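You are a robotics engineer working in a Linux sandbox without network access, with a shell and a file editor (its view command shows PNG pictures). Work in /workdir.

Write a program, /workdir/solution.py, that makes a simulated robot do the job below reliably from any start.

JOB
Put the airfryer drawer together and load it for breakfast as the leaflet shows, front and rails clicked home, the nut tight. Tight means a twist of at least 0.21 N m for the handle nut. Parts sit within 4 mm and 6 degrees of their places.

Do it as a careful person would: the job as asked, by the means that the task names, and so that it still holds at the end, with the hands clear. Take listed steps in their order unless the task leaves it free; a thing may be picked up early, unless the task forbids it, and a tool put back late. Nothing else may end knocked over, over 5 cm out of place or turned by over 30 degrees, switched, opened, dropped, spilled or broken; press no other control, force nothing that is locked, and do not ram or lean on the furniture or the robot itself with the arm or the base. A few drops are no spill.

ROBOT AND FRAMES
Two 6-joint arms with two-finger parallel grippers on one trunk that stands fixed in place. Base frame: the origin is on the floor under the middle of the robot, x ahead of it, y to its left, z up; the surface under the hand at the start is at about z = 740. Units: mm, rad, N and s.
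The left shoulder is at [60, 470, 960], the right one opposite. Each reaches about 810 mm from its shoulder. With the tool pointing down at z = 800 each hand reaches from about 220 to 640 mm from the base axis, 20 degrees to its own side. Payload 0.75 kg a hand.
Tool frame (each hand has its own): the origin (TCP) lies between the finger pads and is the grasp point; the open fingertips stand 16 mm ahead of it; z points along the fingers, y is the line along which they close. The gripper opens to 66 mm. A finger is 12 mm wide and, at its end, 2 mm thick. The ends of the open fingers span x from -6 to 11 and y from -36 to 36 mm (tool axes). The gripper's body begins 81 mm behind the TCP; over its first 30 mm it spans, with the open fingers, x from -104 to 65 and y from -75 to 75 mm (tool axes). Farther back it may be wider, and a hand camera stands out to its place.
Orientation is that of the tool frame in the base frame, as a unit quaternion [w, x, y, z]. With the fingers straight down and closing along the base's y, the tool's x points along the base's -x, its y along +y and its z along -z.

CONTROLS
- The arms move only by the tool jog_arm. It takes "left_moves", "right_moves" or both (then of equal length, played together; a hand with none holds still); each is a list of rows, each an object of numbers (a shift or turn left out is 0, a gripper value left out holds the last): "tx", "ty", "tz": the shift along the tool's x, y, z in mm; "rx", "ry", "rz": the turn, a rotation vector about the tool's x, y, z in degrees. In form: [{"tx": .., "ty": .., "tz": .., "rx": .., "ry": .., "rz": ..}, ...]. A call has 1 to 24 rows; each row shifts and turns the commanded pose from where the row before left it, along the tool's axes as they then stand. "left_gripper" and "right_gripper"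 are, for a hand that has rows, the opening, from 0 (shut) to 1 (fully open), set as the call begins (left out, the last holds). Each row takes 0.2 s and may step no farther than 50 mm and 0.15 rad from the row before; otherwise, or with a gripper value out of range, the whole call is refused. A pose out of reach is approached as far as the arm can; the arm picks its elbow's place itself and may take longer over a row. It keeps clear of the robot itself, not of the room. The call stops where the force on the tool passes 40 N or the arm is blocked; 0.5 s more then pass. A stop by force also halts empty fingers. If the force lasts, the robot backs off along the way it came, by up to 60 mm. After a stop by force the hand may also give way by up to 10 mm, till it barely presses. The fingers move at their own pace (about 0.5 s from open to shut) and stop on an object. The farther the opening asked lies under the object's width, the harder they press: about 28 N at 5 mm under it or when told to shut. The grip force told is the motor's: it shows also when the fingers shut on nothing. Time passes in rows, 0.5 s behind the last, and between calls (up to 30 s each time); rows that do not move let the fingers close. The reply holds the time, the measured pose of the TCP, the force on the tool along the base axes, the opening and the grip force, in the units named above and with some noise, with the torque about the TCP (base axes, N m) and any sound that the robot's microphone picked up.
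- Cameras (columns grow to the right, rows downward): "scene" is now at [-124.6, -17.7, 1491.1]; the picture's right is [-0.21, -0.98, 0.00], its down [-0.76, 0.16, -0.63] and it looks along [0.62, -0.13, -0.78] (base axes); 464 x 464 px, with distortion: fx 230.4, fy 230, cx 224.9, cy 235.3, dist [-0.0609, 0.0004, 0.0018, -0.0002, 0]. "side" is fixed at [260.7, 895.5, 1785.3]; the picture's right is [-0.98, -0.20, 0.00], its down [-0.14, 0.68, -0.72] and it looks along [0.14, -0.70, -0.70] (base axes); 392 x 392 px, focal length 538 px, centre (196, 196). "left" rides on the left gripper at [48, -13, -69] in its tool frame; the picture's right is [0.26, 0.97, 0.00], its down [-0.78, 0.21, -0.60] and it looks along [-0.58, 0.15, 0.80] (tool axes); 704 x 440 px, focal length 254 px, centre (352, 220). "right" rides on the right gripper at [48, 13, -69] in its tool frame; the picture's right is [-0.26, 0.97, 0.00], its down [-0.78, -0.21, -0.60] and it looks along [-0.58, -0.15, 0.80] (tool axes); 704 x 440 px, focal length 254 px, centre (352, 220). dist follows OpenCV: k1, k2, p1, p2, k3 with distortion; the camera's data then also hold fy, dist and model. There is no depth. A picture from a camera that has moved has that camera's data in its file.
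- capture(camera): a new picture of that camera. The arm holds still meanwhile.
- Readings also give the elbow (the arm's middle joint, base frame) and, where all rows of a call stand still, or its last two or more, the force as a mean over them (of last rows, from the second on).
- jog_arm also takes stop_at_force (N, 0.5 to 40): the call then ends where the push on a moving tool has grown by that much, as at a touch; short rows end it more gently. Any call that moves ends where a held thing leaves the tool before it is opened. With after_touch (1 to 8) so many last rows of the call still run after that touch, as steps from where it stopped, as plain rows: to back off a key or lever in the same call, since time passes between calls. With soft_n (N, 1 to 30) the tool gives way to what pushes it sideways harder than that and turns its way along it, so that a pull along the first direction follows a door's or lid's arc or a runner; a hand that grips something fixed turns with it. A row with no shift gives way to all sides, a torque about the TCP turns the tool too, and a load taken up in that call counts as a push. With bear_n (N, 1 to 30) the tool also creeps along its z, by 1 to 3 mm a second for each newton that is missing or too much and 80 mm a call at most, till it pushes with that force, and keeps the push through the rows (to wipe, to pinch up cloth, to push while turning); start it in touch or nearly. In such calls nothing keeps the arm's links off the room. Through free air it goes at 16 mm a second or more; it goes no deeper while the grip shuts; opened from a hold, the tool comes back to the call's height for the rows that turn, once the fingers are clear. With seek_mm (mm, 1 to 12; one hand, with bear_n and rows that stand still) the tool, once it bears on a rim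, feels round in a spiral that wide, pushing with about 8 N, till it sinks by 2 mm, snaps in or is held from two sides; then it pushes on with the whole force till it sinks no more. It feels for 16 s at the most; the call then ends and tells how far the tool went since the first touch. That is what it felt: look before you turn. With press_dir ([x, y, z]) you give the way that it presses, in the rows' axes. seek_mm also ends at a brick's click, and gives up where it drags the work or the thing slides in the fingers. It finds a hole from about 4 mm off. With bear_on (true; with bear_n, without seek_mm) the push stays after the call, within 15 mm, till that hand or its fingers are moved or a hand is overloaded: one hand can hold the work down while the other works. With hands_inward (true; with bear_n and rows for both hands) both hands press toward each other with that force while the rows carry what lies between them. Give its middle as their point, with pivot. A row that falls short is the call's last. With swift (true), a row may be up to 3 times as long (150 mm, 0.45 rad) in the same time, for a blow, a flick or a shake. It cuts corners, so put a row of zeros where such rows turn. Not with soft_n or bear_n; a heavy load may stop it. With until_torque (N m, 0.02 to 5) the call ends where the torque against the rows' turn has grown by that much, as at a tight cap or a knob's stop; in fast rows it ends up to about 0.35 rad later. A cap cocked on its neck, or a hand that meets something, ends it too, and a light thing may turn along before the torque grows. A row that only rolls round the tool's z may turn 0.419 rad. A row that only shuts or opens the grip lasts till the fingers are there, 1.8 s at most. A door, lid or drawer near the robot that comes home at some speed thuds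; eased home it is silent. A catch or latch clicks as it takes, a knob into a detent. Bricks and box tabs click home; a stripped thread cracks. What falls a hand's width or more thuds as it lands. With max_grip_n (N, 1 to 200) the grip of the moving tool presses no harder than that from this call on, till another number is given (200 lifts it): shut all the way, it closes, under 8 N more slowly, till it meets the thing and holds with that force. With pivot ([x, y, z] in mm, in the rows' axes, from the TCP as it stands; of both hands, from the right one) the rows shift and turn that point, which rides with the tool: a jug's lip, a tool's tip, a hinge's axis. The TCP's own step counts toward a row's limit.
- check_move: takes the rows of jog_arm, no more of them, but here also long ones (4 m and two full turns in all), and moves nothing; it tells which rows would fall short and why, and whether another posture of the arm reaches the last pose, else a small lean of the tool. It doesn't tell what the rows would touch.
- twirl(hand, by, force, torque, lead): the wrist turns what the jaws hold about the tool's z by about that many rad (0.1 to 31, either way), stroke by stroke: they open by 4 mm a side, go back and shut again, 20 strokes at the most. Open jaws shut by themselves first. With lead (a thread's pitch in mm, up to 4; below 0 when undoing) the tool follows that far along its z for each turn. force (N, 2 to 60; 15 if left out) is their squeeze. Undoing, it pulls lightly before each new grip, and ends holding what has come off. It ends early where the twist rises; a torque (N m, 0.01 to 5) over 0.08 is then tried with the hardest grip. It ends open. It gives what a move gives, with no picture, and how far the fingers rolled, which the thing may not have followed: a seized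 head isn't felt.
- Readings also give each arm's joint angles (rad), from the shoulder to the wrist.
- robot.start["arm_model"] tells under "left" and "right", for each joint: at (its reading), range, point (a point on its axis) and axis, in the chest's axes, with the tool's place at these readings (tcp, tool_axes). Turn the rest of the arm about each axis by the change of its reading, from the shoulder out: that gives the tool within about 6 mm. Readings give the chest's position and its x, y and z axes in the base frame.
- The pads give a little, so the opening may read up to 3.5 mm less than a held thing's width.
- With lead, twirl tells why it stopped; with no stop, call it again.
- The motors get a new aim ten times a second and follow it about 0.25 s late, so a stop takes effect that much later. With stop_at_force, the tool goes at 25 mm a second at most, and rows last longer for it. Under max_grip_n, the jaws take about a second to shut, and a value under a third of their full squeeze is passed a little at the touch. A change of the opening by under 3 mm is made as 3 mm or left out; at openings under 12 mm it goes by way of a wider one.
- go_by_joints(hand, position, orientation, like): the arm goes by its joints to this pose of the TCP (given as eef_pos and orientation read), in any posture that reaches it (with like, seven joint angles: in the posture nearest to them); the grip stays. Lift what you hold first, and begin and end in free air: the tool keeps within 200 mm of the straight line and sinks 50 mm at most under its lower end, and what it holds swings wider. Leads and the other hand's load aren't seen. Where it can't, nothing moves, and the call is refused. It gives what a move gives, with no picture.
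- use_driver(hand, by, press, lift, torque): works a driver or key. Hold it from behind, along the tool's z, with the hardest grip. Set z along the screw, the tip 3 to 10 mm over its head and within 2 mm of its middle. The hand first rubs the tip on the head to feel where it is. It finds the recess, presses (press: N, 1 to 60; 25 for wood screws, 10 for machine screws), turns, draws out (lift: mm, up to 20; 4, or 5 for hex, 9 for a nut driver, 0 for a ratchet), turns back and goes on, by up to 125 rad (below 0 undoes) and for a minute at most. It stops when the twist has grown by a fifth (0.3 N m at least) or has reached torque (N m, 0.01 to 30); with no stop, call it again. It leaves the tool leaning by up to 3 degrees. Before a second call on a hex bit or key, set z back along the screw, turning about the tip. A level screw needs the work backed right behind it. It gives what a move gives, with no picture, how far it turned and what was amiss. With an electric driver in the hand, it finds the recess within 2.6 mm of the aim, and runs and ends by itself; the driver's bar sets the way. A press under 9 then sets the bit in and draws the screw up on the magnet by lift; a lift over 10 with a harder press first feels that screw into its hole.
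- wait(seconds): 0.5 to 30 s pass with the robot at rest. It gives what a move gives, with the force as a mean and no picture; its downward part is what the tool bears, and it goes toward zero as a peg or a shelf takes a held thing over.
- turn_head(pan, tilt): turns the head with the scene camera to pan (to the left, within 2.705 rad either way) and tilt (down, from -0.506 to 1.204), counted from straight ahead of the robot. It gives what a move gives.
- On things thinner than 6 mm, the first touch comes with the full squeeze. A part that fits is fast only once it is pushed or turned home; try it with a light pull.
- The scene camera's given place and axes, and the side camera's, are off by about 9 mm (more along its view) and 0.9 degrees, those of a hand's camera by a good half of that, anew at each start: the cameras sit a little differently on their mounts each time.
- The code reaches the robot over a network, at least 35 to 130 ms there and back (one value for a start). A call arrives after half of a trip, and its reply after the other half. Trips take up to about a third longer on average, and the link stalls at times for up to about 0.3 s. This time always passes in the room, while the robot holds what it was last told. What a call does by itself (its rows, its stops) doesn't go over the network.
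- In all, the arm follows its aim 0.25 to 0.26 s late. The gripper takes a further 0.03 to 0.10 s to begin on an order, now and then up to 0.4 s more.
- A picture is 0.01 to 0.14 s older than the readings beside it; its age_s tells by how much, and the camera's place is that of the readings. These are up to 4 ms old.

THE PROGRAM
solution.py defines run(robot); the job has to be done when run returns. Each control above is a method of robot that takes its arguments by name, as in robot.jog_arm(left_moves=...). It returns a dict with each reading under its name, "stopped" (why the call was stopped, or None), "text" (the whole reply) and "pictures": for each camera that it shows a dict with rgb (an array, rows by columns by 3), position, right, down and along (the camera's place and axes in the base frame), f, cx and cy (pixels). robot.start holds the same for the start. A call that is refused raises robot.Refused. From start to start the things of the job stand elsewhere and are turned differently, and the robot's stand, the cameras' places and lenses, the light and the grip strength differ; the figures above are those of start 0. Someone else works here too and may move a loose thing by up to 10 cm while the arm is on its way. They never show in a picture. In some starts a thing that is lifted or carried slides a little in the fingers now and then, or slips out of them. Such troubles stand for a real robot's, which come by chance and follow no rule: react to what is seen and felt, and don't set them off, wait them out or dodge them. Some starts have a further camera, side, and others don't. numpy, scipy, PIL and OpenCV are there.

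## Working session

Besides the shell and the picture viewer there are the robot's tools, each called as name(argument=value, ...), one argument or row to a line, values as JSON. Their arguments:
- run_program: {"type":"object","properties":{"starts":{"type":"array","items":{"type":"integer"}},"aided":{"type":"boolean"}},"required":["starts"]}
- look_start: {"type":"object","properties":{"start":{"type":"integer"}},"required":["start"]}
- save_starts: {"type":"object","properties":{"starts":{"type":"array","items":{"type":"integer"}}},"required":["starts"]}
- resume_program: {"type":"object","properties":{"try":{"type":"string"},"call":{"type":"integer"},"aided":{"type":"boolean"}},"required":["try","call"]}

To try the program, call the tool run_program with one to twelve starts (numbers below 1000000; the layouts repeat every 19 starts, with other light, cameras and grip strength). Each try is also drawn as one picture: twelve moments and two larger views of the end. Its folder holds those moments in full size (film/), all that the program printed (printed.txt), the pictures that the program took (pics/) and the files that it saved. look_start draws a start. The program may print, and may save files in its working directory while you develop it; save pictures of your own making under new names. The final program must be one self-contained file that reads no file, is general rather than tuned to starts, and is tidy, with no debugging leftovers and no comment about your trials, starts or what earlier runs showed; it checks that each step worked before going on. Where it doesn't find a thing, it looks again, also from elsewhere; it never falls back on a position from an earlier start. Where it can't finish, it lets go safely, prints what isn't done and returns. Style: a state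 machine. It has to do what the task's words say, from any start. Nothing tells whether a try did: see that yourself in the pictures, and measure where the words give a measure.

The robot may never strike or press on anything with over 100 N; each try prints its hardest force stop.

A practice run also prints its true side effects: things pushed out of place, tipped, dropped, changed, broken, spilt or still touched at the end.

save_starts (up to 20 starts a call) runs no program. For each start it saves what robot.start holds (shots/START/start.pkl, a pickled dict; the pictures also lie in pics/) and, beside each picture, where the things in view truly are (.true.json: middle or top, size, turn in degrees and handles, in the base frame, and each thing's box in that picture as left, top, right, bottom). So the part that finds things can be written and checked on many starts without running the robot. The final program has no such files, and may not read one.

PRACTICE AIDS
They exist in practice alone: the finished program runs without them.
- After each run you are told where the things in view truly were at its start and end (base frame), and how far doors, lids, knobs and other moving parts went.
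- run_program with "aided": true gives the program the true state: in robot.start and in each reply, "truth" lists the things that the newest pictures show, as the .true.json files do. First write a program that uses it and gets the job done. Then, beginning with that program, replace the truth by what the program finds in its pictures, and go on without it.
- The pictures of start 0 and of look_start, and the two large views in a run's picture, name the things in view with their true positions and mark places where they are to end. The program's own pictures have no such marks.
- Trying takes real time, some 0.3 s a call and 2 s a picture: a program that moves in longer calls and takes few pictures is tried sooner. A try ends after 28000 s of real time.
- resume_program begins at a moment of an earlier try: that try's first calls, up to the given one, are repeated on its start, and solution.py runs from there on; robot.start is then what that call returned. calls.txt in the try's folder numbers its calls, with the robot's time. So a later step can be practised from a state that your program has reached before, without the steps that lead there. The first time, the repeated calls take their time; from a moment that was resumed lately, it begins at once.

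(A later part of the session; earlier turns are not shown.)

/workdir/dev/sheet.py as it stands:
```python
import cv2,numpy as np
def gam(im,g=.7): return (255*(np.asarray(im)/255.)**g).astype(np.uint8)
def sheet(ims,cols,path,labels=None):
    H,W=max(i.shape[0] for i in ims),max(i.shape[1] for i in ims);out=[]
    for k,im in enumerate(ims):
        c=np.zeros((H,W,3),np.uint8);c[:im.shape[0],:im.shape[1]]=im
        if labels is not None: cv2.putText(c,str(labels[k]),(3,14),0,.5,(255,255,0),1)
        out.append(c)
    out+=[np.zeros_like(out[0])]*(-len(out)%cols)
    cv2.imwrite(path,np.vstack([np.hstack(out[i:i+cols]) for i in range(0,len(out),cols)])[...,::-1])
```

```bash
cd /workdir/src; cat l_hands.py
```

```text
# ---------------------------------------------------------------- taking parts and setting them down

SHUT, ROCK = 1., 2.2
NUT_SWING, NUT_OPENING, NUT_TIGHT, NUT_LIMIT = 14 * DEG, 36., .24, .34


class Worker(Mover):
    """A hand that takes parts and sets them down, watching them through its camera."""

    def __init__(self, world, hand):
        super().__init__(world, hand)
        self.mate, self.picture, self.seen, self.watching, self.frictions = None, None, {}, False, []

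    # looking

    def look(self, thorough=False):
        """Takes a picture and fits all things to it; a loose part that doesn't show where it should is doubted.
        A thorough look first tries whether the pan, or the other hand's load, fits better a little way off."""
        world = self.world
        self.picture = world.take(self.hand)
        self.seen = track(world, self.picture)
        if thorough:
            regain(world, self.picture, self.mate.hand, spread(6., 1.), .72)
            regain(world, self.picture, world.pan, spread((6., 6., 1.), (.2, .2, 2.)), .7)
            self.seen = track(world, self.picture)
        for part in world.parts:
            sightings = [sighting for thing, sighting in self.seen.items() if thing is part or thing.rides_on(part)]
            amount = sum(sighting.amount for sighting in sightings)
            if part.parent is None and amount > 20:
                part.doubted = sum(each.share * each.amount for each in sightings) < (FAIR if part.doubted else .3) * amount

    def look_both(self):
        if self.mate.watching:
            self.mate.look(thorough=True)
        self.look(thorough=True)

    def look_into_pan(self, doubt):
        """Looks from above, where the pan shows all round, at a plate that may lie so far off."""
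        world = self.world
        self.face(world.pan.middle, 300)
        for thing in (world.pan, world.plate):
            thing.loosen(doubt * spread((1., 1., 0), (0, 0, .5)))
        self.look(thorough=True)

    def share(self, thing):
        return self.seen[thing].share if thing in self.seen else 0.

    def spot(self, part):
        """Makes sure of a part before the hand; a loose one may have been moved."""
        world = self.world
        self.look()
        if part.parent:
            sure = regain(world, self.picture, part, spread(4., 3.)) > .45
        else:
            take_white(world, self.picture)
            sure = find(world, self.picture, part, part.middle, 120, max(FAIR, self.share(part) + .02)) or self.share(part) > .5
        part.doubted = not sure
        if not sure:
            raise Trouble(f'the {part.name} is not where it was')
        if not part.carried:
            weigh_ends(world, self.picture, part)

    def watch(self, part, base):
        self.watching = super().watch(part, base)

    # going about

    def go_aside(self):
        self.watching = False
        return super().go_aside()

    def park(self):
        """Goes aside; if the other hand is in the way, that goes first."""
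        if not (self.go_aside() or (self.mate.go_aside() and self.go_aside())):
            raise Trouble(f'the {self.arm.side} hand has no free way aside')

    def travel(self, T):
        """Goes through free air to a pose, by way of its place at the side if need be."""
        if not self.reach_one([self.joints(T)]):
            self.park()
            if not self.reach_one([self.joints(T)]):
                self.hand.shunned.append(T)
                raise Trouble(f'the {self.arm.side} hand has no free way')

    # holding

    def pinches(self, grasp):
        return max(SHUT, grasp.width - 5) < self.arm.width < grasp.width + 3

    def check_hold(self, doubt=1.):
        """Makes sure that the part is still in the fingers, and sees how it sits there."""
        hand, part = self.hand, self.hand.held
        lever, before = part.local[:3, 3] - PAD, self.share(part)
        part.loosen(doubt * hand.grasp.play((1., .3, 1.), (2., 3., 1.), lever))
        hand.catch_up(.15)
        self.look()
        share = self.share(part)
        if share < max(.62, before - .05):
            share = regain(self.world, self.picture, part, hand.grasp.play((4., .4, 7.), (4., 10., 2.), lever))
        if self.arm.width < SHUT:
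            self.lose_hold()
            raise Trouble(f'the {part.name} has left the fingers')
        part.turn_like(hand.T @ inv(hand.grasp.T))
        if not (part.slid or (self.pinches(hand.grasp) and share > .3)):
            part.slid = True
            raise Trouble(f'the {part.name} has slid in the fingers')

    def lose_hold(self):
        part = self.hand.held
        part.put(part.T, spread(4., 4.))
        part.found, part.votes, self.hand.held, self.hand.grasp = False, 0., None, None

    def approach(self, part, grasp, start):
        """Goes before a part that was at start, and tells whether it still is."""
        self.arm.grip(grasp.opening)
        self.travel(backed(start @ grasp.take, STANDOFF))
        self.spot(part)
        part.turn_like(start)
        return apart(part.T, start) < 12

    def close_on(self, part, grasp):
        hand = self.hand
        self.advance(backed(part.T @ grasp.take, 25), 10.)
        self.look()
        if part in self.seen and self.share(part) < .3:
            part.doubted = True
            raise Trouble(f'the {part.name} is no longer before the fingers')
        self.come_to(backed(part.T @ grasp.take, 20), 1.)
        self.advance(part.T @ grasp.take, 5.)
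        if not self.come_to(part.T @ grasp.take, 1.2, 2):
            raise Trouble(f'the fingers are held up beside the {part.name}')
        self.arm.grip(0, grasp.squeeze)
        if not self.pinches(grasp):
            self.arm.grip(grasp.opening)
            part.doubted = True
            raise Trouble(f'the fingers did not get the {part.name}')
        if part.parent is None:
            part.came_from = inv(self.world.board.T) @ at_rest(self.world, part)
        local = inv(hand.T) @ part.T
        point, R = apply(local, grasp.point) * [1, 0, 1], rot(np.cross(local[:3, :3] @ grasp.T[:3, 1], EY)) @ local[:3, :3]
        part.put(pose(point - R @ grasp.point, R), grasp.play((1.5, .4, 1.5), (2., 3., 1.), -R @ grasp.point), hand)
        hand.held, hand.grasp = part, grasp
        part.seated = part.fast = part.slid = False

    def advance(self, goal, step, settle=True):
        stopped = self.glide(goal, step, settle)
        if stopped:
            raise Trouble(f'the {self.arm.side} hand was stopped: {stopped}')

    def rise(self, or_leave=False):
        """Lifts the held part off what it lies on, or out of its seat. If it doesn't come, it may be left there."""
        part, start = self.hand.held, self.hand.T
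        over_seat = part.seat.offset(part)[:3, 3]
        height = max(30., part.seat.entry + 15 - over_seat[2]) if np.linalg.norm(over_seat[:2]) < 30 else 30.
        stopped = self.glide(lifted(start, height), 6.)
        if stopped and or_leave and self.arm.width > SHUT:
            self.leave()
            self.world.pan.doubted = True
        if stopped:
            raise Trouble(f'the {self.arm.side} hand was stopped in lifting: {stopped}')
        self.check_hold()

    def drag(self, poses):
        """Slides the held pan through poses in the board's frame in short steps, and leaves off if it strays from them."""
        world, pan = self.world, self.hand.held
        way = [inv(world.board.T) @ at_rest(world, pan), *poses]
        steps = [blend(A, B, share) for A, B in zip(way, way[1:]) for share in np.linspace(0, 1, int(apart(A, B) / 21) + 2)[1:]]
        for k, T in enumerate(steps + steps[-1:] * 3):
            self.advance(self.towing(world.board.T @ T), 7., settle=False)
            lever = pan.local[:3, 3] - PAD
            swivel = np.c_[hinged(spread(1., 1.), lever), hinged(5 * DEG, lever)[:, 3:] @ self.hand.T[2, :3]]
            pan.loosen(swivel)
            self.look()
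            regain(world, self.picture, pan, swivel, .7)
            off = apart(at_rest(world, pan), world.board.T @ T)
            if off > 24 or (off < 4 and k + 1 >= len(steps)):
                break

    def towing(self, T):
        """The tool's pose that takes the held pan to T. It swivels in the fingers, so they turn ahead by as much if they can."""
        hand, grasp = self.hand, self.hand.grasp
        swivel = rotvec(hand.T[:3, :3] @ (at_rest(self.world, hand.held) @ grasp.T)[:3, :3].T)[2]
        tools = np.array([lifted(T @ pose(grasp.point, rz(turn)) @ pose(-grasp.point) @ grasp.T, 1.)
                          for turn in np.linspace(np.clip(swivel, -22 * DEG, 22 * DEG), 0, 5)])
        return tools[np.argmax(np.isfinite(strain(hand, tools)))]

    def tool_for(self, T):
        return T @ inv(self.hand.held.local)

    def reaches_seat(self):
        """Whether the arm can bring the part to its seat as it now sits in the fingers."""
        seat = self.hand.held.seat
        tools = [self.tool_for(lifted(seat.T, height)) for height in (0, seat.entry + 5)]
        return all(self.arm.reaches(T, self.hand.joints_for(T)) for T in tools)

    def carry(self, T):
        self.travel(self.tool_for(T))
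        self.check_hold(.4)

    def line_up(self, target, within=1.2, tries=3):
        """Brings the held part to a pose that is told anew after each look; tells how far off it stays, its height counting less."""
        part = self.hand.held
        for _ in range(tries):
            free = self.come_to(self.tool_for(target()), .9 * within, 3)
            if self.mate.watching:
                self.mate.look()
            self.check_hold(.15)
            off = apart(lifted(part.T, .7 * (target()[2, 3] - part.T[2, 3])), target())
            if off < within or not free:
                break
        return off if free else np.inf

    def lower(self, T):
        self.advance(self.tool_for(T), 3., settle=False)

    def sink(self):
        """Lowers the held part into its seat in short steps, until it stays behind. Once it is in, it draws a loose base along.
        The front isn't borne on yet, as it would click between two calls, unheard."""
        part = self.hand.held
        seat, bias = part.seat, self.arm.bias.copy()
        for height in np.arange(seat.height(part) - 3, -seat.beyond, -3):
            self.lower(lifted(seat.T if height > seat.entry - 7 else seat.goal, height))
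            behind = seat.height(part) - height
            if behind < 1.5:
                bias = self.arm.bias.copy()
            elif behind > 3.5:
                break
        self.arm.bias = bias
        self.touched(.5)

    def seek(self, force, width):
        self.arm.bear(force, -UP, [{'tz': 0}] * 8, seek_mm=width)
        self.touched(1.)

    def press(self, force):
        """Presses straight down, and rocks the held part a little so that it doesn't bind."""
        rocking = [{'ty': ROCK * way} for way in (0, 0, 0, 0, 0, 1, 1, 0, -1, -1, -1, -1, 0, 1, 1, 0)]
        self.arm.bear(force, unit(self.arm.give(-UP) * [.6, .6, 1]), rocking)
        self.touched(1.)

    def perched(self):
        """If the held part is a rail with one end up on a lug of the pan, toward which end it slopes down; else 0."""
        part = self.hand.held
        offset = part.seat.offset(part)
        slope = rotvec(offset[:3, :3])[1] / DEG
        return np.sign(slope) * (part in self.world.rails and offset[2, 3] > 2 and abs(slope) > .7)

    def edge_over(self):
        """Takes the weight off a perched rail, and slides it until its low end bears against the other lug."""
        rail, way, bias = self.hand.held, self.perched(), self.arm.bias.copy()
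        offset = rail.seat.offset(rail)
        steps = [pose((along, 0, 3.), offset[:3, :3]) for along in np.linspace(offset[0, 3], 6 * way, 4)]
        for step in steps + [pose((5 * way, 0, 1.)), pose((4 * way, 0, -1.))]:
            self.lower(rail.seat.T @ step)
            self.arm.bias = bias.copy()
        self.touched(1.)

    def holds_fast(self):
        """Pulls lightly at the held part, tells whether the pan comes along, and goes down again."""
        world, part, start, bias = self.world, self.hand.held, self.hand.T, self.arm.bias.copy()
        self.mate.watch(part, world.pan)
        self.look_both()
        self.glide(lifted(start, 15), 4.)
        self.arm.bias = bias.copy()
        watcher = self.mate if self.mate.watching else self
        regain(world, world.take(watcher.hand), world.pan, spread((3., 3., 7.), (2.5, 2.5, 1.)))
        fast = abs(part.seat.height(part)) < 5.5
        self.glide(start, 4.)
        self.arm.bias = bias
        world.pan.put(at_rest(world, world.pan), resting_doubt(world, world.pan, world.pan.T))
        self.look_both()
        return fast

    def touched(self, share):
        """The held part has borne on its base, which may have given way; looks how they stand now."""
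        world, base = self.world, self.hand.held.seat.base
        world.pan.loosen(share * spread((3., 3., 0), (0, 0, 1.5)))
        if base is world.plate:
            base.loosen(spread((2., 2., 0), (0, 0, 1.)))
            for mould in world.moulds:
                if mould.parent is base:
                    mould.loosen(spread((.7, .7, 0), 0))
        self.check_hold()
        if self.mate.watching:
            self.mate.look(thorough=True)

    def feel_down(self):
        """Lowers the held part until it meets something."""
        part = self.hand.held
        self.glide(lifted(self.hand.T, TABLE_TOP - apply(part.T, part.shape.all)[:, 2].min()), 4., False, stop_at_force=8.)

    def leave(self):
        """Lets go of a part that isn't well in hand, once it rests on something; it has to be looked for then."""
        self.feel_down()
        self.arm.grip(self.hand.grasp.release)
        self.lose_hold()

    def let_go(self):
        """Opens the fingers as far as they have room, and tells where the part was then. If they meet something, they ease off."""
        world, hand, grasp, part = self.world, self.hand, self.hand.grasp, self.hand.held
        T, width = part.T, max(grasp.release, self.arm.width)
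        near = world.obstacles(but=[hand]) + [(part.shape, T)] * (not grasp.inside)
        while width + 3 <= min(OPEN, grasp.width + (18 if grasp.inside else 30)) and all(
                world.clear(hand_bodies(backed(hand.T, way), width + 3), near, 2.5) for way in (0, 25, 50)):
            width += 3
        self.arm.grip(width)
        if self.arm.width < width - 3:
            self.arm.grip(max(self.arm.width - 4, grasp.width + 3))
        hand.held = hand.grasp = None
        hand.catch_up(.1)
        return T

    def put_down(self):
        """Leaves the held part standing where it is. The front tips easily, so it is let go by steps."""
        part = self.hand.held
        for spare in (4, 8, 12) if part is self.world.front else ():
            self.arm.grip(self.hand.grasp.width + spare)
        self.let_go()
        T = at_rest(self.world, part)
        part.put(T, resting_doubt(self.world, part, T))
        self.withdraw()

    def withdraw(self, way=60.):
        """Draws the fingers back; if they catch, it shuts them a little for that."""
        goal = backed(self.hand.T, way)
        if 'force' in (self.glide(goal, 10.) or ''):
            self.world.pan.doubted = True
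            self.arm.grip(self.arm.width - 4)
            self.advance(goal, 5.)

    def work_free(self):
        """Draws the fingers a little off the front. A fingertip that is wedged behind it would take the drawer along,
        so they rock as long as they bear a weight."""
        goal, bias = backed(self.hand.T, 18), self.arm.bias.copy()
        for tilt in [0] + [10, -10] * 15:
            self.glide(goal @ pose(PAD, ry(tilt * DEG)) @ pose(-PAD), 6.)
            self.arm.bias = bias.copy()
            if self.arm.weight < 5.5:
                return
            self.world.pan.doubted = True

    def poke(self, front, poke):
        """Pushes along a front that lies on its face, or presses down its foot until it falls back to lean on its boss."""
        self.advance(backed(poking(front.T, poke)[0], 20), 10.)
        self.look()
        self.arm.grip(0, 10.)
        self.come_to(backed(poking(front.T, poke)[0], 12), 1.)
        front.doubted, front.detours = True, front.detours + 1
        for T in poking(front.T, poke):
            self.advance(T, 4., settle=False)
        self.advance(lifted(self.hand.T, 90), 10.)

    # turning the nut

    def centre_on_nut(self, way):
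        """Looks at the nut, and puts the open fingers about it for a stroke."""
        world = self.world
        world.pan.loosen(spread((1.5, 1.5, .1), (.1, .1, .7)))
        world.nut.loosen(spread((.15, .15, .7), .3))
        world.handle.loosen(spread((.1, .1, .4), (.4, .8, 1.5)))
        self.look()
        if self.share(world.nut) < .55 and regain(world, self.picture, world.nut, spread((1.5, 1.5, 3.), 1.)) < .3:
            raise Trouble('the nut is not between the fingers')
        if world.handle in self.seen and self.share(world.handle) < .55:
            self.refit_handle()
        self.come_to(self.nut_grip(way), 1.)

    def refit_handle(self):
        """Fits the handle to the last picture afresh, as it may have swung about its stud."""
        handle = self.world.handle
        handle.put(handle.seat.local @ pose(R=rz(yaw_of(handle.local))), spread(.5, 1.), self.world.front)
        regain(self.world, self.picture, handle, spread((.1, .1, .7), (.5, 2.5, 6.)))

    def nut_grip(self, way):
        nut = self.world.nut
        return nut_grips(pose(nut.T[:3, 3], nut.seat.T[:3, :3]))[way] @ pose(R=rz(-NUT_SWING))

    def stroke(self, way, firm):
        """Turns the nut by one short stroke, and tells the twist that it bore. A light stroke slips on a nut that is down."""
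        arm, swing = self.arm, 2 * NUT_SWING
        stopped = arm.roll(0, 200., 4, swing, 10, until_torque=NUT_LIMIT) if firm else arm.roll(0, 15., 5, swing, 2)
        if stopped:
            arm.grip(NUT_OPENING)
            self.centre_on_nut(way)
            return NUT_LIMIT * ('torque' in stopped)
        twist = arm.twist
        if arm.roll(NUT_OPENING, 200., 2, -swing, 2):
            raise Trouble('the fingers caught beside the nut')
        self.frictions.append(-arm.twist)
        return twist - np.mean(self.frictions)

    def stroke_back(self):
        for width, swing in ((NUT_OPENING, 2 * NUT_SWING), (0, -2 * NUT_SWING), (NUT_OPENING, 0)):
            if self.arm.roll(width, 200., 4, swing, 4):
                raise Trouble('the fingers caught in undoing the nut')

    def draw_straight(self, grasp):
        """Shuts the fingers about the end of the handle where that should be, and sees how it stands then."""
        world, handle = self.world, self.world.handle

        def turn():
            return handle.T @ pose(R=rz(-yaw_of(handle.local))) @ inv(handle.T)

        self.arm.grip(OPEN)
        self.advance(backed(turn() @ handle.T @ grasp.T, 20), 10.)
        self.advance(turn() @ handle.T @ grasp.T, 5.)
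        if not self.come_to(turn() @ handle.T @ grasp.T, 1.):
            raise Trouble('the fingers are held up beside the handle')
        self.arm.grip(0, 10.)
        for _ in range(3 * self.pinches(grasp)):
            world.pan.loosen(spread((1.5, 1.5, .1), (.1, .1, .7)))
            handle.loosen(spread((.7, .7, .4), (.8, .8, 3.)))
            self.look(thorough=True)
            if abs(yaw_of(handle.local)) < 1.5 * DEG:
                break
            self.come_to(turn() @ self.hand.T, .8, 2)
        self.arm.grip(OPEN)
        self.withdraw(STANDOFF)
        self.look(thorough=True)
        self.refit_handle()
```

```bash
cd /workdir/dev; cat t_log.py; cat lib.py; cat stop0.txt; cat resume.txt; cat pics.py; python3 pics.py 076_start1025 940 1020 1 4
```

```text
import pickle,time,os,io,types,traceback
np.set_printoptions(precision=1,suppress=True,linewidth=170)
def _shared():
    S={('g',k):v for k,v in globals().items() if isinstance(v,(type,types.FunctionType)) and not k.startswith('_') and (getattr(v,'__module__',None)==Job.__module__)}
    for k,v in KINDS.items(): S['kind',k]=v;S['shape',k]=v.shape
    for k,v in GRASPS.items():
        for n,g in enumerate(v): S['grasp',k,n]=g
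    for n,g in enumerate(ROCKS+SHOVES): S['grasp','poke',n]=g
    return S
_S={}
def freeze(job):
    if not _S: _S.update({id(v):k for k,v in _shared().items()})
    f=io.BytesIO()
    class P(pickle.Pickler):
        def persistent_id(s,o):
            if o is job.world.rig.robot: return ('robot',)
            if isinstance(o,Picture): return ('picture',)
            if isinstance(o,Spy): return ('spy',)
            return _S.get(id(o))
    P(f).dump(job);return f.getvalue()
def thaw(b,robot):
    S=_shared();S['robot',]=robot;S['picture',]=None;S['spy',]=None
    class U(pickle.Unpickler):
        def persistent_load(s,k): return S[tuple(k)]
    job=U(io.BytesIO(b)).load();vars(job.world.rig).pop('call',None)
    fresh=Job(robot)
    for a,b in [(job,fresh),(job.world,fresh.world),(job.world.rig,fresh.world.rig),*zip(job.world.rig.arms.values(),fresh.world.rig.arms.values()),*zip(job.workers.values(),fresh.workers.values()),*zip(job.workers,fresh.workers),*zip([job.world.board]+job.world.parts,[fresh.world.board]+fresh.world.parts)]:
        for k,v in vars(b).items():
            if k not in vars(a): setattr(a,k,v)
    for a,b in zip(job.world.leaflet,fresh.world.leaflet):
        for k,v in vars(b.seat).items():
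            if k not in('base','costs') and (k!='local' or np.abs(a.seat.local-v).max()<3): setattr(a.seat,k,v)
    for w in job.workers.values(): w.picture=w.hand.camera.picture=Picture(dict(rgb=np.zeros((440,704,3),np.uint8),f=254.,cx=352,cy=220),w.hand.camera)
    return job
TN={'pan':'fryer pan','front':'drawer front','handle':'drawer handle','nut':'handle nut','plate':'crisper plate','teal mould':'teal egg mould','orange mould':'orange egg mould','rail':'notched rail','spit':'sausage spit','board':'white kitchen board'}
def versus(t,truth):
    c=apply(t.T,t.shape.centre);o=[x for x in truth if x['name']==TN[t.name]]
    if not o: return None,None
    x=min(o,key=lambda x:np.linalg.norm(c-x['centre']));return c-x['centre'],x
def rel(a,b):
    T=inv(b)@a;return f'{T[:3,3]} rot{rotvec(T[:3,:3])/DEG}'
def shares(m): return ' '.join(f'{t.name.split()[-1]}:{v.share:.2f}/{v.amount:.0f}' for t,v in m.seen.items() if v.amount>25 or t is m.hand.held)
class Spy:
    """Logs every call, with the state before it."""
    def __init__(s,job,first=0):
        rig=job.world.rig
        s.job,s.n,s.call,s.f,s.t,s.last=job,first,rig.call,open('log.pk','wb'),open('trace.txt','w'),{};rig.call=s
        pickle.dump((first,'start',{},{k:v for k,v in rig.robot.start.items() if k!='pictures'},None),s.f)
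    def say(s,*a): print(f'[{s.n}]',*a,file=s.t,flush=True)
    def __call__(s,control,**a):
        S=freeze(s.job) if control=='capture' else None
        r=s.call(control,**a);s.n+=1
        q=dict(r)
        if control!='capture': q.pop('pictures',None)
        else: q['pictures']={k:dict(v,rgb=cv2.imencode('.png',np.asarray(v['rgb']),[cv2.IMWRITE_PNG_COMPRESSION,1])[1]) for k,v in r['pictures'].items()}
        pickle.dump((s.n,control,a,q,S),s.f);s.f.flush();s.last=r
        if control=='capture': s.cap=r
        if 'clock' in r: s.clock=r['clock']
        if r.get('stopped') or r.get('heard'): s.say(f'   {control}: {str(r.get("stopped"))[:110]} {r.get("heard") or ""}')
        if 'the right tool went since the first touch' in r or 'the left tool went since the first touch' in r: s.say('   seek',[v for k,v in r.items() if 'first touch' in k])
        return r
def tell_plan(p):
    return f"{p.part.name} cost {p.cost:.1f} {p.hand.arm.side} lean {np.arccos(-p.grasp.T[2,2].clip(-1,1))/DEG:.0f} at {p.grasp.point}"+(" > handover" if p.second else '')+(' final' if p.final else f' to {p.target[:2,3]}')
def instrument(spy):
    def after(cls,name,f):
        old=getattr(cls,name)
        def new(self,*a,**k):
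            r=old(self,*a,**k);f(self,r,*a,**k);return r
        setattr(cls,name,new)
    def look(m,r,*a,**k):
        if spy.job.state.__name__ in('run_down','pull_up') and m.share(m.world.nut)>.55: return
        h=m.hand.held or m.mate.hand.held;extra=''
        if h and h.seat and apart(h.T,h.seat.T)<130: extra=' seat '+rel(h.T,h.seat.T)
        if m.hand.held: extra+=f' grip {rel(m.hand.T,h.T@m.hand.grasp.T)} w{m.arm.width:.1f}'
        spy.say(f'  look {m.arm.side[0]}',shares(m),extra)
    after(Worker,'look',look)
    def closed(m,r,part,grasp):
        spy.say(f'  closed {m.arm.width:.1f}',rel(m.hand.T,part.T@grasp.T))
    after(Worker,'close_on',closed)
    def stroked(m,r,way,firm):
        if firm: spy.say(f'  firm {r:.2f} height {m.world.nut.seat.height(m.world.nut):.1f} handle {yaw_of(m.world.handle.local)/DEG:.1f}')
    after(Worker,'stroke',stroked)
    low=Worker.lower
    def lower(m,T):
        low(m,T);p=m.hand.held;d=(inv(p.seat.T)@p.T)[:3,3];g=(inv(p.seat.T)@T)[:3,3]
        if np.hypot(*g[:2])<20: vars(spy).setdefault('steps',[]).append(f'{g[2]:.0f}:{d[0]-g[0]:.1f},{d[1]-g[1]:.1f},{d[2]-g[2]:.1f}')
    Worker.lower=lower
    tch=Worker.touched
    def touched(m,share):
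        if getattr(spy,'steps',None): spy.say('  sink',' '.join(spy.steps));spy.steps=[]
        tch(m,share)
    Worker.touched=touched
    old=globals()['vagueness']
    def vag(world,picture,part,base):
        v=old(world,picture,part,base)
        if picture.camera.parent.held: spy.say(f'  vagueness {v:.2f}')
        return v
    globals()['vagueness']=vag
PLACES={'drawer front':[(121.3,0,52,0)],'drawer handle':[(168.5,0,64,0)],'handle nut':[(133,0,81,None)],'crisper plate':[(0,0,28.5,180)],'teal egg mould':[(-45,36,23.5,None),(45,-36,23.5,None)],'orange egg mould':[(45,36,23.5,None),(-45,-36,23.5,None)],'notched rail':[(0,78.5,79,180),(0,-78.5,79,180)],'sausage spit':[(x,-4.5,84,0) for x in(-60,-20,20,60)]}
def judge_truth(truth):
    pan=[t for t in truth if t['name']=='fryer pan']
    if not pan: return 'no pan'
    P=pose(np.array(pan[0]['centre'])-[0,0,41],rz(pan[0]['yaw']*DEG))@pose((-11.5,0,0));out=[];n=0;worst=0
    for t in truth:
        if t['name'] in PLACES:
            c=apply(inv(P),t['centre']);p=min(PLACES[t['name']],key=lambda p:np.linalg.norm(c-p[:3]));d=c-p[:3];n+=1
            dy=0 if p[3] is None else wrap(t['yaw']-pan[0]['yaw'],p[3] or 360);tl=t['tilt']*('spit' not in t['name']);worst=max(worst,np.linalg.norm(d))
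            if np.linalg.norm(d)>2.9 or abs(dy)>4 or tl>3: out.append(f"{t['name'].split()[-1]}{np.round(d).astype(int)}y{dy:.0f}t{tl}")
    return f'{n}/14 seen, worst {worst:.1f} '+' '.join(out[:5])
def run(robot):
    n=0;until=None
    if robot.start.get('clock',0)>1:
        tag,n=open('/workdir/dev/resume.txt').read().split()[:2];n=int(n)
        job=thaw(open(f'/workdir/runs/{tag}/state_{n}.pk','rb').read(),robot)
        try_seats(job.world);job.troubles=0
        for a in job.world.rig.arms.values():
            if a.side+'_eef_pos' in robot.start: a.read(robot.start)
    else: job=Job(robot)
    spy=Spy(job,n);instrument(spy);t0=time.time();stop=open('/workdir/dev/stop.txt').read().strip() if os.path.exists('/workdir/dev/stop.txt') else ''
    while job.state:
        name=job.state.__name__;before=job.troubles
        if not os.path.exists(f'state_{spy.n}.pk'): open(f'state_{spy.n}.pk','wb').write(freeze(job))
        if name not in('decide','deliver','run_down','pull_up'): spy.say(f'== {name}',tell_plan(job.plan) if name in('fetch',) else job.wanted().name if name=='search' else job.plan.part.name if name in('fit_in','set_down','hand_over','set_right') else '',f'({getattr(spy,"clock",0):.0f} s, real {time.time()-t0:.0f}, cpu {time.process_time():.0f})')
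        if stop and eval(stop): break
        if os.path.exists('/workdir/dev/exp.py'):
            G=dict(globals());exec(open('/workdir/dev/exp.py').read(),G)
            if G['when'](job,name,spy):
                try: G['experiment'](job,spy)
                except Exception: print(traceback.format_exc()[-700:])
                break
        try:
            out=io.StringIO()
            with contextlib.redirect_stdout(out): job.step()
            if out.getvalue(): spy.say('!!',out.getvalue().strip());print(f'[{spy.n}]',out.getvalue().strip()[:90])
        except Exception: spy.say(traceback.format_exc());print(traceback.format_exc()[-700:]);break
        if name=='check' or name=='inspect':
            for p in ([job.plan.part] if name=='check' else job.world.leaflet): spy.say('  sits',p.name,rel(p.T,p.seat.T))
    r=job.world.rig.call('capture',camera='scene')
    if 'truth' in r: print('JUDGE',judge_truth(r['truth']));spy.say('JUDGE',judge_truth(r['truth']))
    open('state_end.pk','wb').write(freeze(job))
    print(f'calls {spy.n} clock {getattr(spy,"clock",0):.0f} real {time.time()-t0:.0f} cpu {time.process_time():.0f} troubles {job.troubles}')
import glob,sys,pickle,time,json
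sys.path.insert(0,'/workdir/dev')
for _f in sorted(glob.glob('/workdir/src/*.py')): exec(compile(open(_f).read(),_f,'exec'),globals())
from sheet import sheet,gam
np.set_printoptions(precision=2,suppress=True,linewidth=170)
def overlay(w,pic,z=1,ctr=None,size=None,g=.7,fingers=False,things=None):
    im=gam(pic.rgb,g);size=size or tuple(int(v*z) for v in pic.size);ctr=pic.size/2-.5 if ctr is None else ctr;o=np.array(size)/2-.5-z*np.array(ctr)
    im=cv2.warpAffine(im,np.array([[z,0,o[0]],[0,z,o[1]]],float),size,flags=cv2.INTER_CUBIC);C=inv(pic.camera.T)
    for t in (w.things if things is None else things):
        e=w.in_view(pic,t)
        if not len(e): continue
        for p in pic.project(apply(C@t.T,e.point)): cv2.circle(im,tuple(((p*z+o)*16).astype(int)),12,(0,255,0),-1,cv2.LINE_AA,4)
    if fingers:
        for h in w.hands.values():
            if h.camera is pic.camera:
                for s,T in h.bodies()[:2]:
                    X=apply(C@T,s.skin)
                    for p in pic.project(X[X[:,2]>5]): cv2.circle(im,tuple((np.clip(p*z+o,-99,3000)*16).astype(int)),12,(255,0,255),-1,cv2.LINE_AA,4)
    return im
exec(open('/workdir/dev/t_log.py').read())
np.set_printoptions(precision=2,suppress=True,linewidth=170)
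def folder(tag): return sorted(glob.glob(f'/workdir/runs/*{tag}'))[-1]
def load(tag):
    f=open(folder(tag)+'/log.pk','rb');L=[]
    while True:
        try: L.append(pickle.load(f))
        except Exception: return L
def truth_of(start):
    out={}
    for c in ('scene','side','left','right'):
        try: T=json.load(open(f'/workdir/shots/{start%19}/pics/000_{c}.true.json'))['things']
        except Exception: continue
        for t in T: out[t['name'],tuple(t['centre'])]=t
    return list(out.values())
class Replay:
    Refused=ValueError
    def __init__(s,tag): s.log=load(tag);s.start=s.log[0][3];s.k=0
    def set(s,r): s.r=dict(r,pictures={k:dict(v,rgb=cv2.imdecode(v['rgb'],1)) for k,v in r['pictures'].items()});return list(r['pictures'])[0]
    def until_capture(s,w):
        while True:
            s.k+=1
            if s.k>=len(s.log): return None
            n,c,a,r,S=s.log[s.k]
            if c=='capture': return s.set(r)
            for a in w.rig.arms.values(): a.read(r)
    def capture(s,camera): return s.r
    def captures(s): return [e[0] for e in s.log if e[1]=='capture']
    def at(s,n):
        """World as it was before capture n, and that picture."""
        e=[e for e in s.log if e[0]==n and e[1]=='capture'][0];s.job=thaw(e[4],s);w=s.job.world;name=s.set(e[3])
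        return w,w.take(w.hands.get(name))
def state(tag,n):
    R=Replay(tag);return thaw(open(folder(tag)+f'/state_{n}.pk','rb').read(),R),R
def pp(T): return f'({T[0,3]:.0f},{T[1,3]:.0f},{yaw_of(T)/DEG:.0f})'
def true_at(R,n,name):
    return [(e[0],t['centre'],t['yaw'],t['tilt']) for e in R.log if e[0]==n for t in e[3].get('truth',[]) if t['name']==TN[name]]
job.troubles>=9 or spy.n>2200
072_start533 205
"""pics.py tag from to [step] [cols] : contact sheet of the program's own pictures"""
import sys,glob,os,cv2,numpy as np
d=sorted(glob.glob(f'/workdir/runs/*{sys.argv[1]}'))[-1];a,b=int(sys.argv[2]),int(sys.argv[3]);st=int(sys.argv[4]) if len(sys.argv)>4 else 1;c=int(sys.argv[5]) if len(sys.argv)>5 else 4
fs=sorted(((int(os.path.basename(f).split('_')[0]),f) for f in glob.glob(d+'/pics/*.png')));fs=[f for f in fs if a<=f[0]<=b][::st]
W=1500//c;H=W*440//704;ims=[]
for n,f in fs:
    im=(255*(cv2.resize(cv2.imread(f),(W,H),interpolation=cv2.INTER_AREA)/255.)**.7).astype(np.uint8);cv2.putText(im,os.path.basename(f)[:-4],(3,14),0,.5,(0,255,255),1);ims.append(im)
ims+=[np.zeros_like(ims[0])]*(-len(ims)%c)
cv2.imwrite('/workdir/view/s.png',np.vstack([np.hstack(ims[i:i+c]) for i in range(0,len(ims),c)]));print([n for n,_ in fs])
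[941, 944, 948, 949, 952, 953, 956, 957, 964, 965, 968, 969, 976, 978, 985, 987, 995, 1001, 1005, 1007, 1009, 1011, 1014, 1016, 1018]
```

View /workdir/view/s.png

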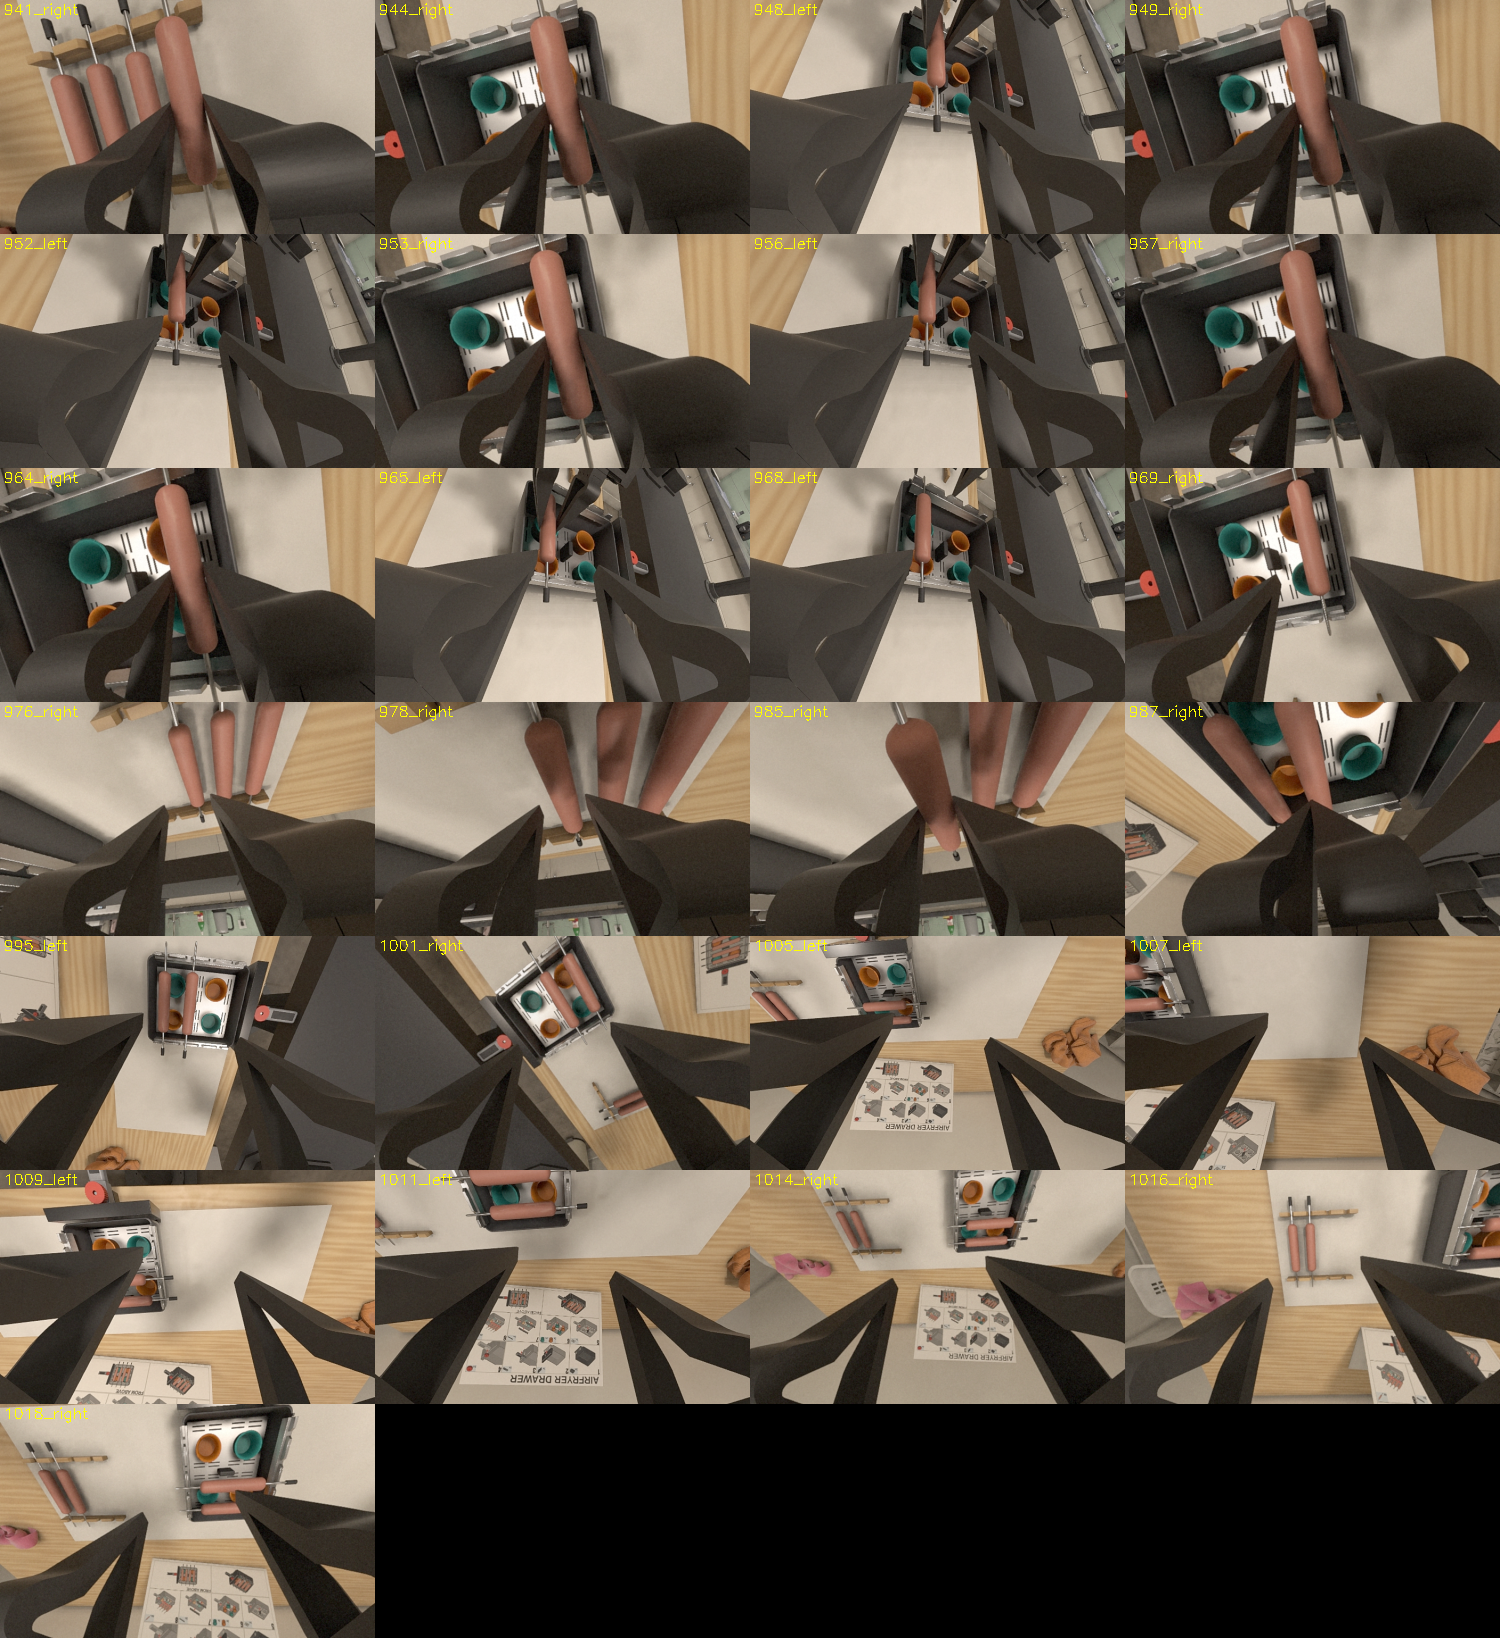

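```bash
cd /workdir/src; cat j_grasp.py; grep -n "def match" -A32 f_sight.py; grep -n "class Picture" -A75 f_sight.py | head -110; sed -n 1,60p b_shape.py | grep -n "def \|class "
```

```text
# ---------------------------------------------------------------- ways to hold the parts

PAD = np.array([1.5, 0., 10.])


class Grasp:
    """The tool's pose in a part's frame, with the pads on point and closing along across.

    The fingers lean by tilt from the direction toward; they open by spare to take the part, and by slack at the least
    to let it go. Only some grasps serve to put the part into its seat; some have one finger inside the part, and in some
    the fingertips bear on a step of it. Some take the part askew about its x, and it turns straight as they shut.
    Flat faces lie true against the pads, so such a part can lean less between them."""

    def __init__(self, point, across, toward, tilt, width, spare, cost=0., squeeze=200., seats=True, inside=False, bears=False,
                 askew=0., slack=9., leans=1.):
        along = rot(across * tilt * DEG) @ toward
        R = np.c_[np.cross(across, along), across, along]
        self.T, self.point = pose(point - R @ PAD, R), np.array(point, float)
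        self.take = pose(self.point) @ pose(R=rx(askew * DEG)) @ pose(-self.point) @ self.T
        self.width, self.opening, self.squeeze, self.seats = width, min(OPEN, width + spare), squeeze, seats
        self.release, self.inside, self.bears, self.leans = width + slack, inside, bears, leans
        self.cost = cost + (tilt / 40) ** 2 + abs(askew) / 15

    def play(self, shift, turn, lever):
        """The errors of the pose of a part that may have shifted and turned so far between the pads."""
        return hinged(spread(shift, np.multiply(turn, (self.leans, 1, 1))), lever)


def pinches(points, directions, width, spare, toward=(-UP,), most=50, cost=lambda point: 0., **how):
    return [Grasp(point, k * across, way, tilt, width, spare, cost(point), **how) for point in points for across in directions
            for way in toward for k in (1, -1) for tilt in range(-most, most + 1, 10)]


AROUND = [rz(a * DEG) @ EX for a in range(0, 180, 15)]
HANDLE_END = pinches([(68, 0, 10)], [EY], 24.4, 18, cost=lambda p: 1.5, seats=False)
ROCKS, SHOVES = (pinches([point], [EY, UP], 0., 30, [ry(-10 * DEG) @ EX], 20) for point in ((-9.8, 0, 10), (4, 0, -13)))
GRASPS = {
    'pan': (pinches([(x, k * 78.5, 64) for x in (0, -50, 50) for k in (1, -1)], [EY], 3., 22, cost=lambda p: abs(p[0]) / 80)
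            + pinches([(k * 93.5, y, 64) for y in (0, -40, 40) for k in (1, -1)], [EX], 3., 22, cost=lambda p: abs(p[1]) / 80)),
    'front': (pinches([(0, y, 77) for y in (0, -20, 20)], [EX], 19.6, 14, cost=lambda p: abs(p[1]) / 20, slack=6., leans=.14)
              + pinches([(25, 0, 34)], [EY], 27., 16, [ry(-15 * DEG) @ -EX], seats=False)),
    'handle': [grasp for askew in (0, -18, 18) for grasp in
               pinches([(32, 0, 9), (32, 0, 13)], [EY], 24.4, 16, cost=lambda p: (p[2] - 9) / 6, askew=askew)] + HANDLE_END,
    'nut': pinches([(0, 0, 10)], AROUND, 29.4, 16, most=30),
    'plate': pinches([(0, 0, 39)], [EX], 7.8, 20) + pinches([(0, 0, 39)], [EY], 29.2, 18, cost=lambda p: .3),
    'mould': [grasp for a in range(0, 360, 15) for R in [rz(a * DEG)] for grasp in
              pinches([R @ (21.1, 0, 33)], [R @ ry(6 * DEG) @ EX], 4., 16, [R @ ry(6 * DEG) @ -UP], 30, inside=True)],
    'rail': (pinches([(x, 0, 11) for x in (0, -40, 40)], [EY], 11., 16, cost=lambda p: abs(p[0]) / 25, leans=.3)
             + pinches([(0, 0, 14)], [EY], 11., 9, cost=lambda p: 1., leans=.3)
             + pinches([(0, 0, 24.5)], [EY], 3.8, 14, cost=lambda p: 2.5, bears=True)
             + [grasp for k in (1, -1) for grasp in
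                pinches([(x, k * 2.5, 13) for x in (0, -40, 40)], [UP], 26., 14, [-k * EY], 40, seats=False)]),
    'spit': pinches([(0, y, .5) for y in (0, -20, 20)], [EX], 22., 10, cost=lambda p: abs(p[1]) / 20, squeeze=4.)}


def strain(hand, T):
    """How awkward it is for a hand to be at each of many poses; infinite where it can't."""
    arm = hand.arm
    q = arm.solve(T) - hand.known.x[hand.offset]
    span, trunk = np.maximum(arm.span(q), arm.stretch(T) - 4), np.full(T.shape[:-2], np.inf)
    usable = (span < REACH - 5) & np.all((q > JOINT_LOW + .1) & (q < JOINT_HIGH - .1), -1)
    near = usable & (np.minimum(T[..., 0, 3], T[..., 0, 3] - 170 * T[..., 0, 2]) < 320)
    trunk[near] = arm.trunk_gap(T[near])
    cost = ((np.maximum(0, span - 540) / 50) ** 2 + (np.maximum(0, span - 570) / 12) ** 2 + (np.maximum(0, 30 - trunk) / 12) ** 2
            + (q[..., 3] / 1.5) ** 2 + (q[..., 5] / 2.8) ** 4 + (np.maximum(0, .6 - q[..., 4]) / .3) ** 2)
    return np.where(usable & (trunk > 0), cost + 2 * hand.misgivings(T), np.inf)


def backed(T, way):
    return T @ pose((0, 0, -way))
96:    def match(self, edges, poses, blur):
97-        """How well edges lie on the picture's own, for each of many poses of their frame in the camera's."""
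98-        scores = []
99-        for T in np.array_split(poses.astype(np.float32), len(poses) // 2000 + 1):
100-            turn = T[:, :3, :3].transpose(0, 2, 1)
101-            X = edges.point.astype(np.float32) @ turn + T[:, None, :3, 3]
102-            across = np.cross(X, edges.along.astype(np.float32) @ turn)
103-            across *= np.sign(np.sum(across * (edges.out.astype(np.float32) @ turn), -1, keepdims=True))
104-            way = np.round(np.arctan2(across[..., 1], across[..., 0]) * BINS / (2 * np.pi)).astype(int)
105-            layer = np.where(edges.tone == 0, BINS + way % BINS, (way + (edges.tone > 0) * (BINS // 2)) % BINS)
106-            uv = self.project(X)
107-            pixel = np.clip(uv + .5, 0, self.size - 1).astype(int)
108-            near = np.exp(-.5 * np.square(self.gaps[layer, pixel[..., 1], pixel[..., 0]] / blur))
109-            scores.append(np.where(self.free(uv), near, .35) @ edges.weight / edges.weight.sum())
110-        return np.concatenate(scores)
111-
112-
113-class Edges:
114-    """Samples of edges in some frame: each one's point, direction, way out of the part, tone and weight."""
115-
116-    def __init__(self, point, along, out, tone, weight):
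117-        self.point, self.along, self.out, self.tone, self.weight = point, along, out, tone, weight
118-
119-    def __len__(self):
120-        return len(self.point)
121-
122-    def pick(self, chosen):
123-        return Edges(self.point[chosen], self.along[chosen], self.out[chosen], self.tone[chosen], self.weight[chosen])
124-
125-    def thinned(self, most):
126-        """At most so many samples of equal weight."""
127-        total = np.cumsum(self.weight)
128-        if len(self) <= most:
17:class Picture:
18-    def __init__(self, data, camera):
19-        self.camera, self.rgb = camera, np.asarray(data['rgb'])
20-        self.smooth = cv2.GaussianBlur(self.rgb.astype(np.float32), (0, 0), .6)
21-        self.size = np.array(self.rgb.shape[1::-1])
22-        self.focal = np.array([data['f'], data.get('fy', data['f'])])
23-        self.middle = np.array([data['cx'], data['cy']]) - .5
24-        self.bend = data.get('dist')
25-        grey = self.smooth.mean(2)
26-        self.grain = max(1.2, 4 * float(np.median(np.abs(grey[1:] - grey[:-1]))))
27-        self.blind, self._gaps, self._masks = None, None, {}
28-
29-    def project(self, X):
30-        """Pixels of points in the camera's frame."""
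31-        xy = X[..., :2] / np.maximum(X[..., 2:], 1.)
32-        if self.bend is not None:
33-            k1, k2, p1, p2 = self.bend[:4]
34-            x, y = np.clip(xy[..., 0], -1.6, 1.6), np.clip(xy[..., 1], -1.6, 1.6)
35-            r2 = x * x + y * y
36-            k = 1 + r2 * (k1 + r2 * k2)
37-            xy = np.stack([x * k + 2 * p1 * x * y + p2 * (r2 + 2 * x * x), y * k + 2 * p2 * x * y + p1 * (r2 + 2 * y * y)], -1)
38-        return xy * self.focal + self.middle
39-
40-    def within(self, uv, border=3):
41-        return np.all((uv > border) & (uv < self.size - 1 - border), -1)
42-
43-    def colour_at(self, uv):
44-        uv = np.clip(np.round(uv).astype(int), 0, self.size - 1)
45-        return self.smooth[uv[..., 1], uv[..., 0]]
46-
47-    def free(self, uv):
48-        """Whether pixels lie in the picture and outside its blind spots."""
49-        if self.blind is None:
50-            return self.within(uv)
51-        pixel = np.clip(uv + .5, 0, self.size - 1).astype(int)
52-        return self.within(uv) & ~self.blind[pixel[..., 1], pixel[..., 0]]
53-
54-    def shows(self, colour, uv, slack=0):
55-        """Whether there is a colour at pixels, or within slack of them."""
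56-        if (colour, slack) not in self._masks:
57-            rgb = (self.smooth + 2) / self.camera.white
58-            mask = COLOURS[colour](rgb.mean(2), np.log(rgb[..., 0] / rgb[..., 1]), np.log(rgb[..., 1] / rgb[..., 2]))
59-            if colour == 'grey':
60-                mask &= self.gaps.min(0) < 9
61-            self._masks[colour, slack] = cv2.dilate(mask.astype(np.uint8), np.ones((2 * slack + 1,) * 2)) > 0
62-        pixel = np.clip(uv + .5, 0, self.size - 1).astype(int)
63-        return self._masks[colour, slack][pixel[..., 1], pixel[..., 0]]
64-
65-    def edges_across(self, uv, normal, tone, reach):
66-        """For each pixel, the places along its normal where an edge crosses, and how clear each is."""
67-        s = np.arange(-reach - 1, reach + 1.01, .5)
68-        profile = 0
69-        for aside in (-1.5, 0, 1.5):
70-            p = ((uv + aside * normal[:, ::-1] * [-1, 1])[:, None] + s[:, None] * normal[:, None]).astype(np.float32)
71-            profile = profile + cv2.remap(self.smooth, p, None, cv2.INTER_LINEAR, borderMode=cv2.BORDER_REPLICATE) / 3
72-        step = profile[:, 2:] - profile[:, :-2]
73-        light = step.mean(2)
74-        hue = np.linalg.norm(step - light[..., None], axis=2)
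75-        g = np.hypot(np.where(light * tone[:, None] > 0, .3 * light, light), .8 * hue)
76-        before, here, after = g[:, :-2], g[:, 1:-1], g[:, 2:]
77-        place = s[2:-2] + .5 * np.clip(.5 * (before - after) / np.minimum(before - 2 * here + after, -1e-6), -.5, .5)
78-        contrast = here / (self.grain + .04 * profile[:, 2:-2].mean(2))
79-        return place, ((here > before) & (here >= after)) * contrast ** 2 / (1 + contrast ** 2)
80-
81-    @property
82-    def gaps(self):
83-        """Each pixel's distance to the next edge: by the way to its light side, then by its direction alone."""
84-        if self._gaps is None:
85-            dx, dy = (cv2.Sobel(self.smooth, cv2.CV_32F, *way, scale=.125) for way in ((1, 0), (0, 1)))
86-            best = np.argmax(dx * dx + dy * dy, 2)[..., None]
87-            scale = 100 / (self.grain + .04 * self.smooth.mean(2))
88-            dx, dy = (np.take_along_axis(d, best, 2)[..., 0] * scale for d in (dx, dy))
89-            edge = cv2.Canny(*(np.clip(d, -3e4, 3e4).astype(np.int16) for d in (dx, dy)), 90, 140, L2gradient=True) > 0
90-            turn = np.arctan2(dy, dx) * BINS / (2 * np.pi)
91-            gaps = [cv2.distanceTransform((~(edge & (np.abs(wrap(turn - b, BINS)) < .9))).astype(np.uint8), cv2.DIST_L2, 3)
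92-                    for b in range(BINS)]
3:def box(x0, x1, y0, y1, z0, z1):
7:def ring(r, z, x=0., y=0., n=28):
12:def lathe(*steps, x=0., y=0., n=28):
16:def round_rectangle(a, b, r, z, n=5):
22:def rectangle(x0, x1, y0, y1, z):
26:def planes_of(points):
31:def hull_edges(points):
42:class Shape:
48:    def __init__(self, step=3.):
51:    def _sample(self, a, b, n1, n2, sharp, tone, weight):
57:    def block(self, points):
```

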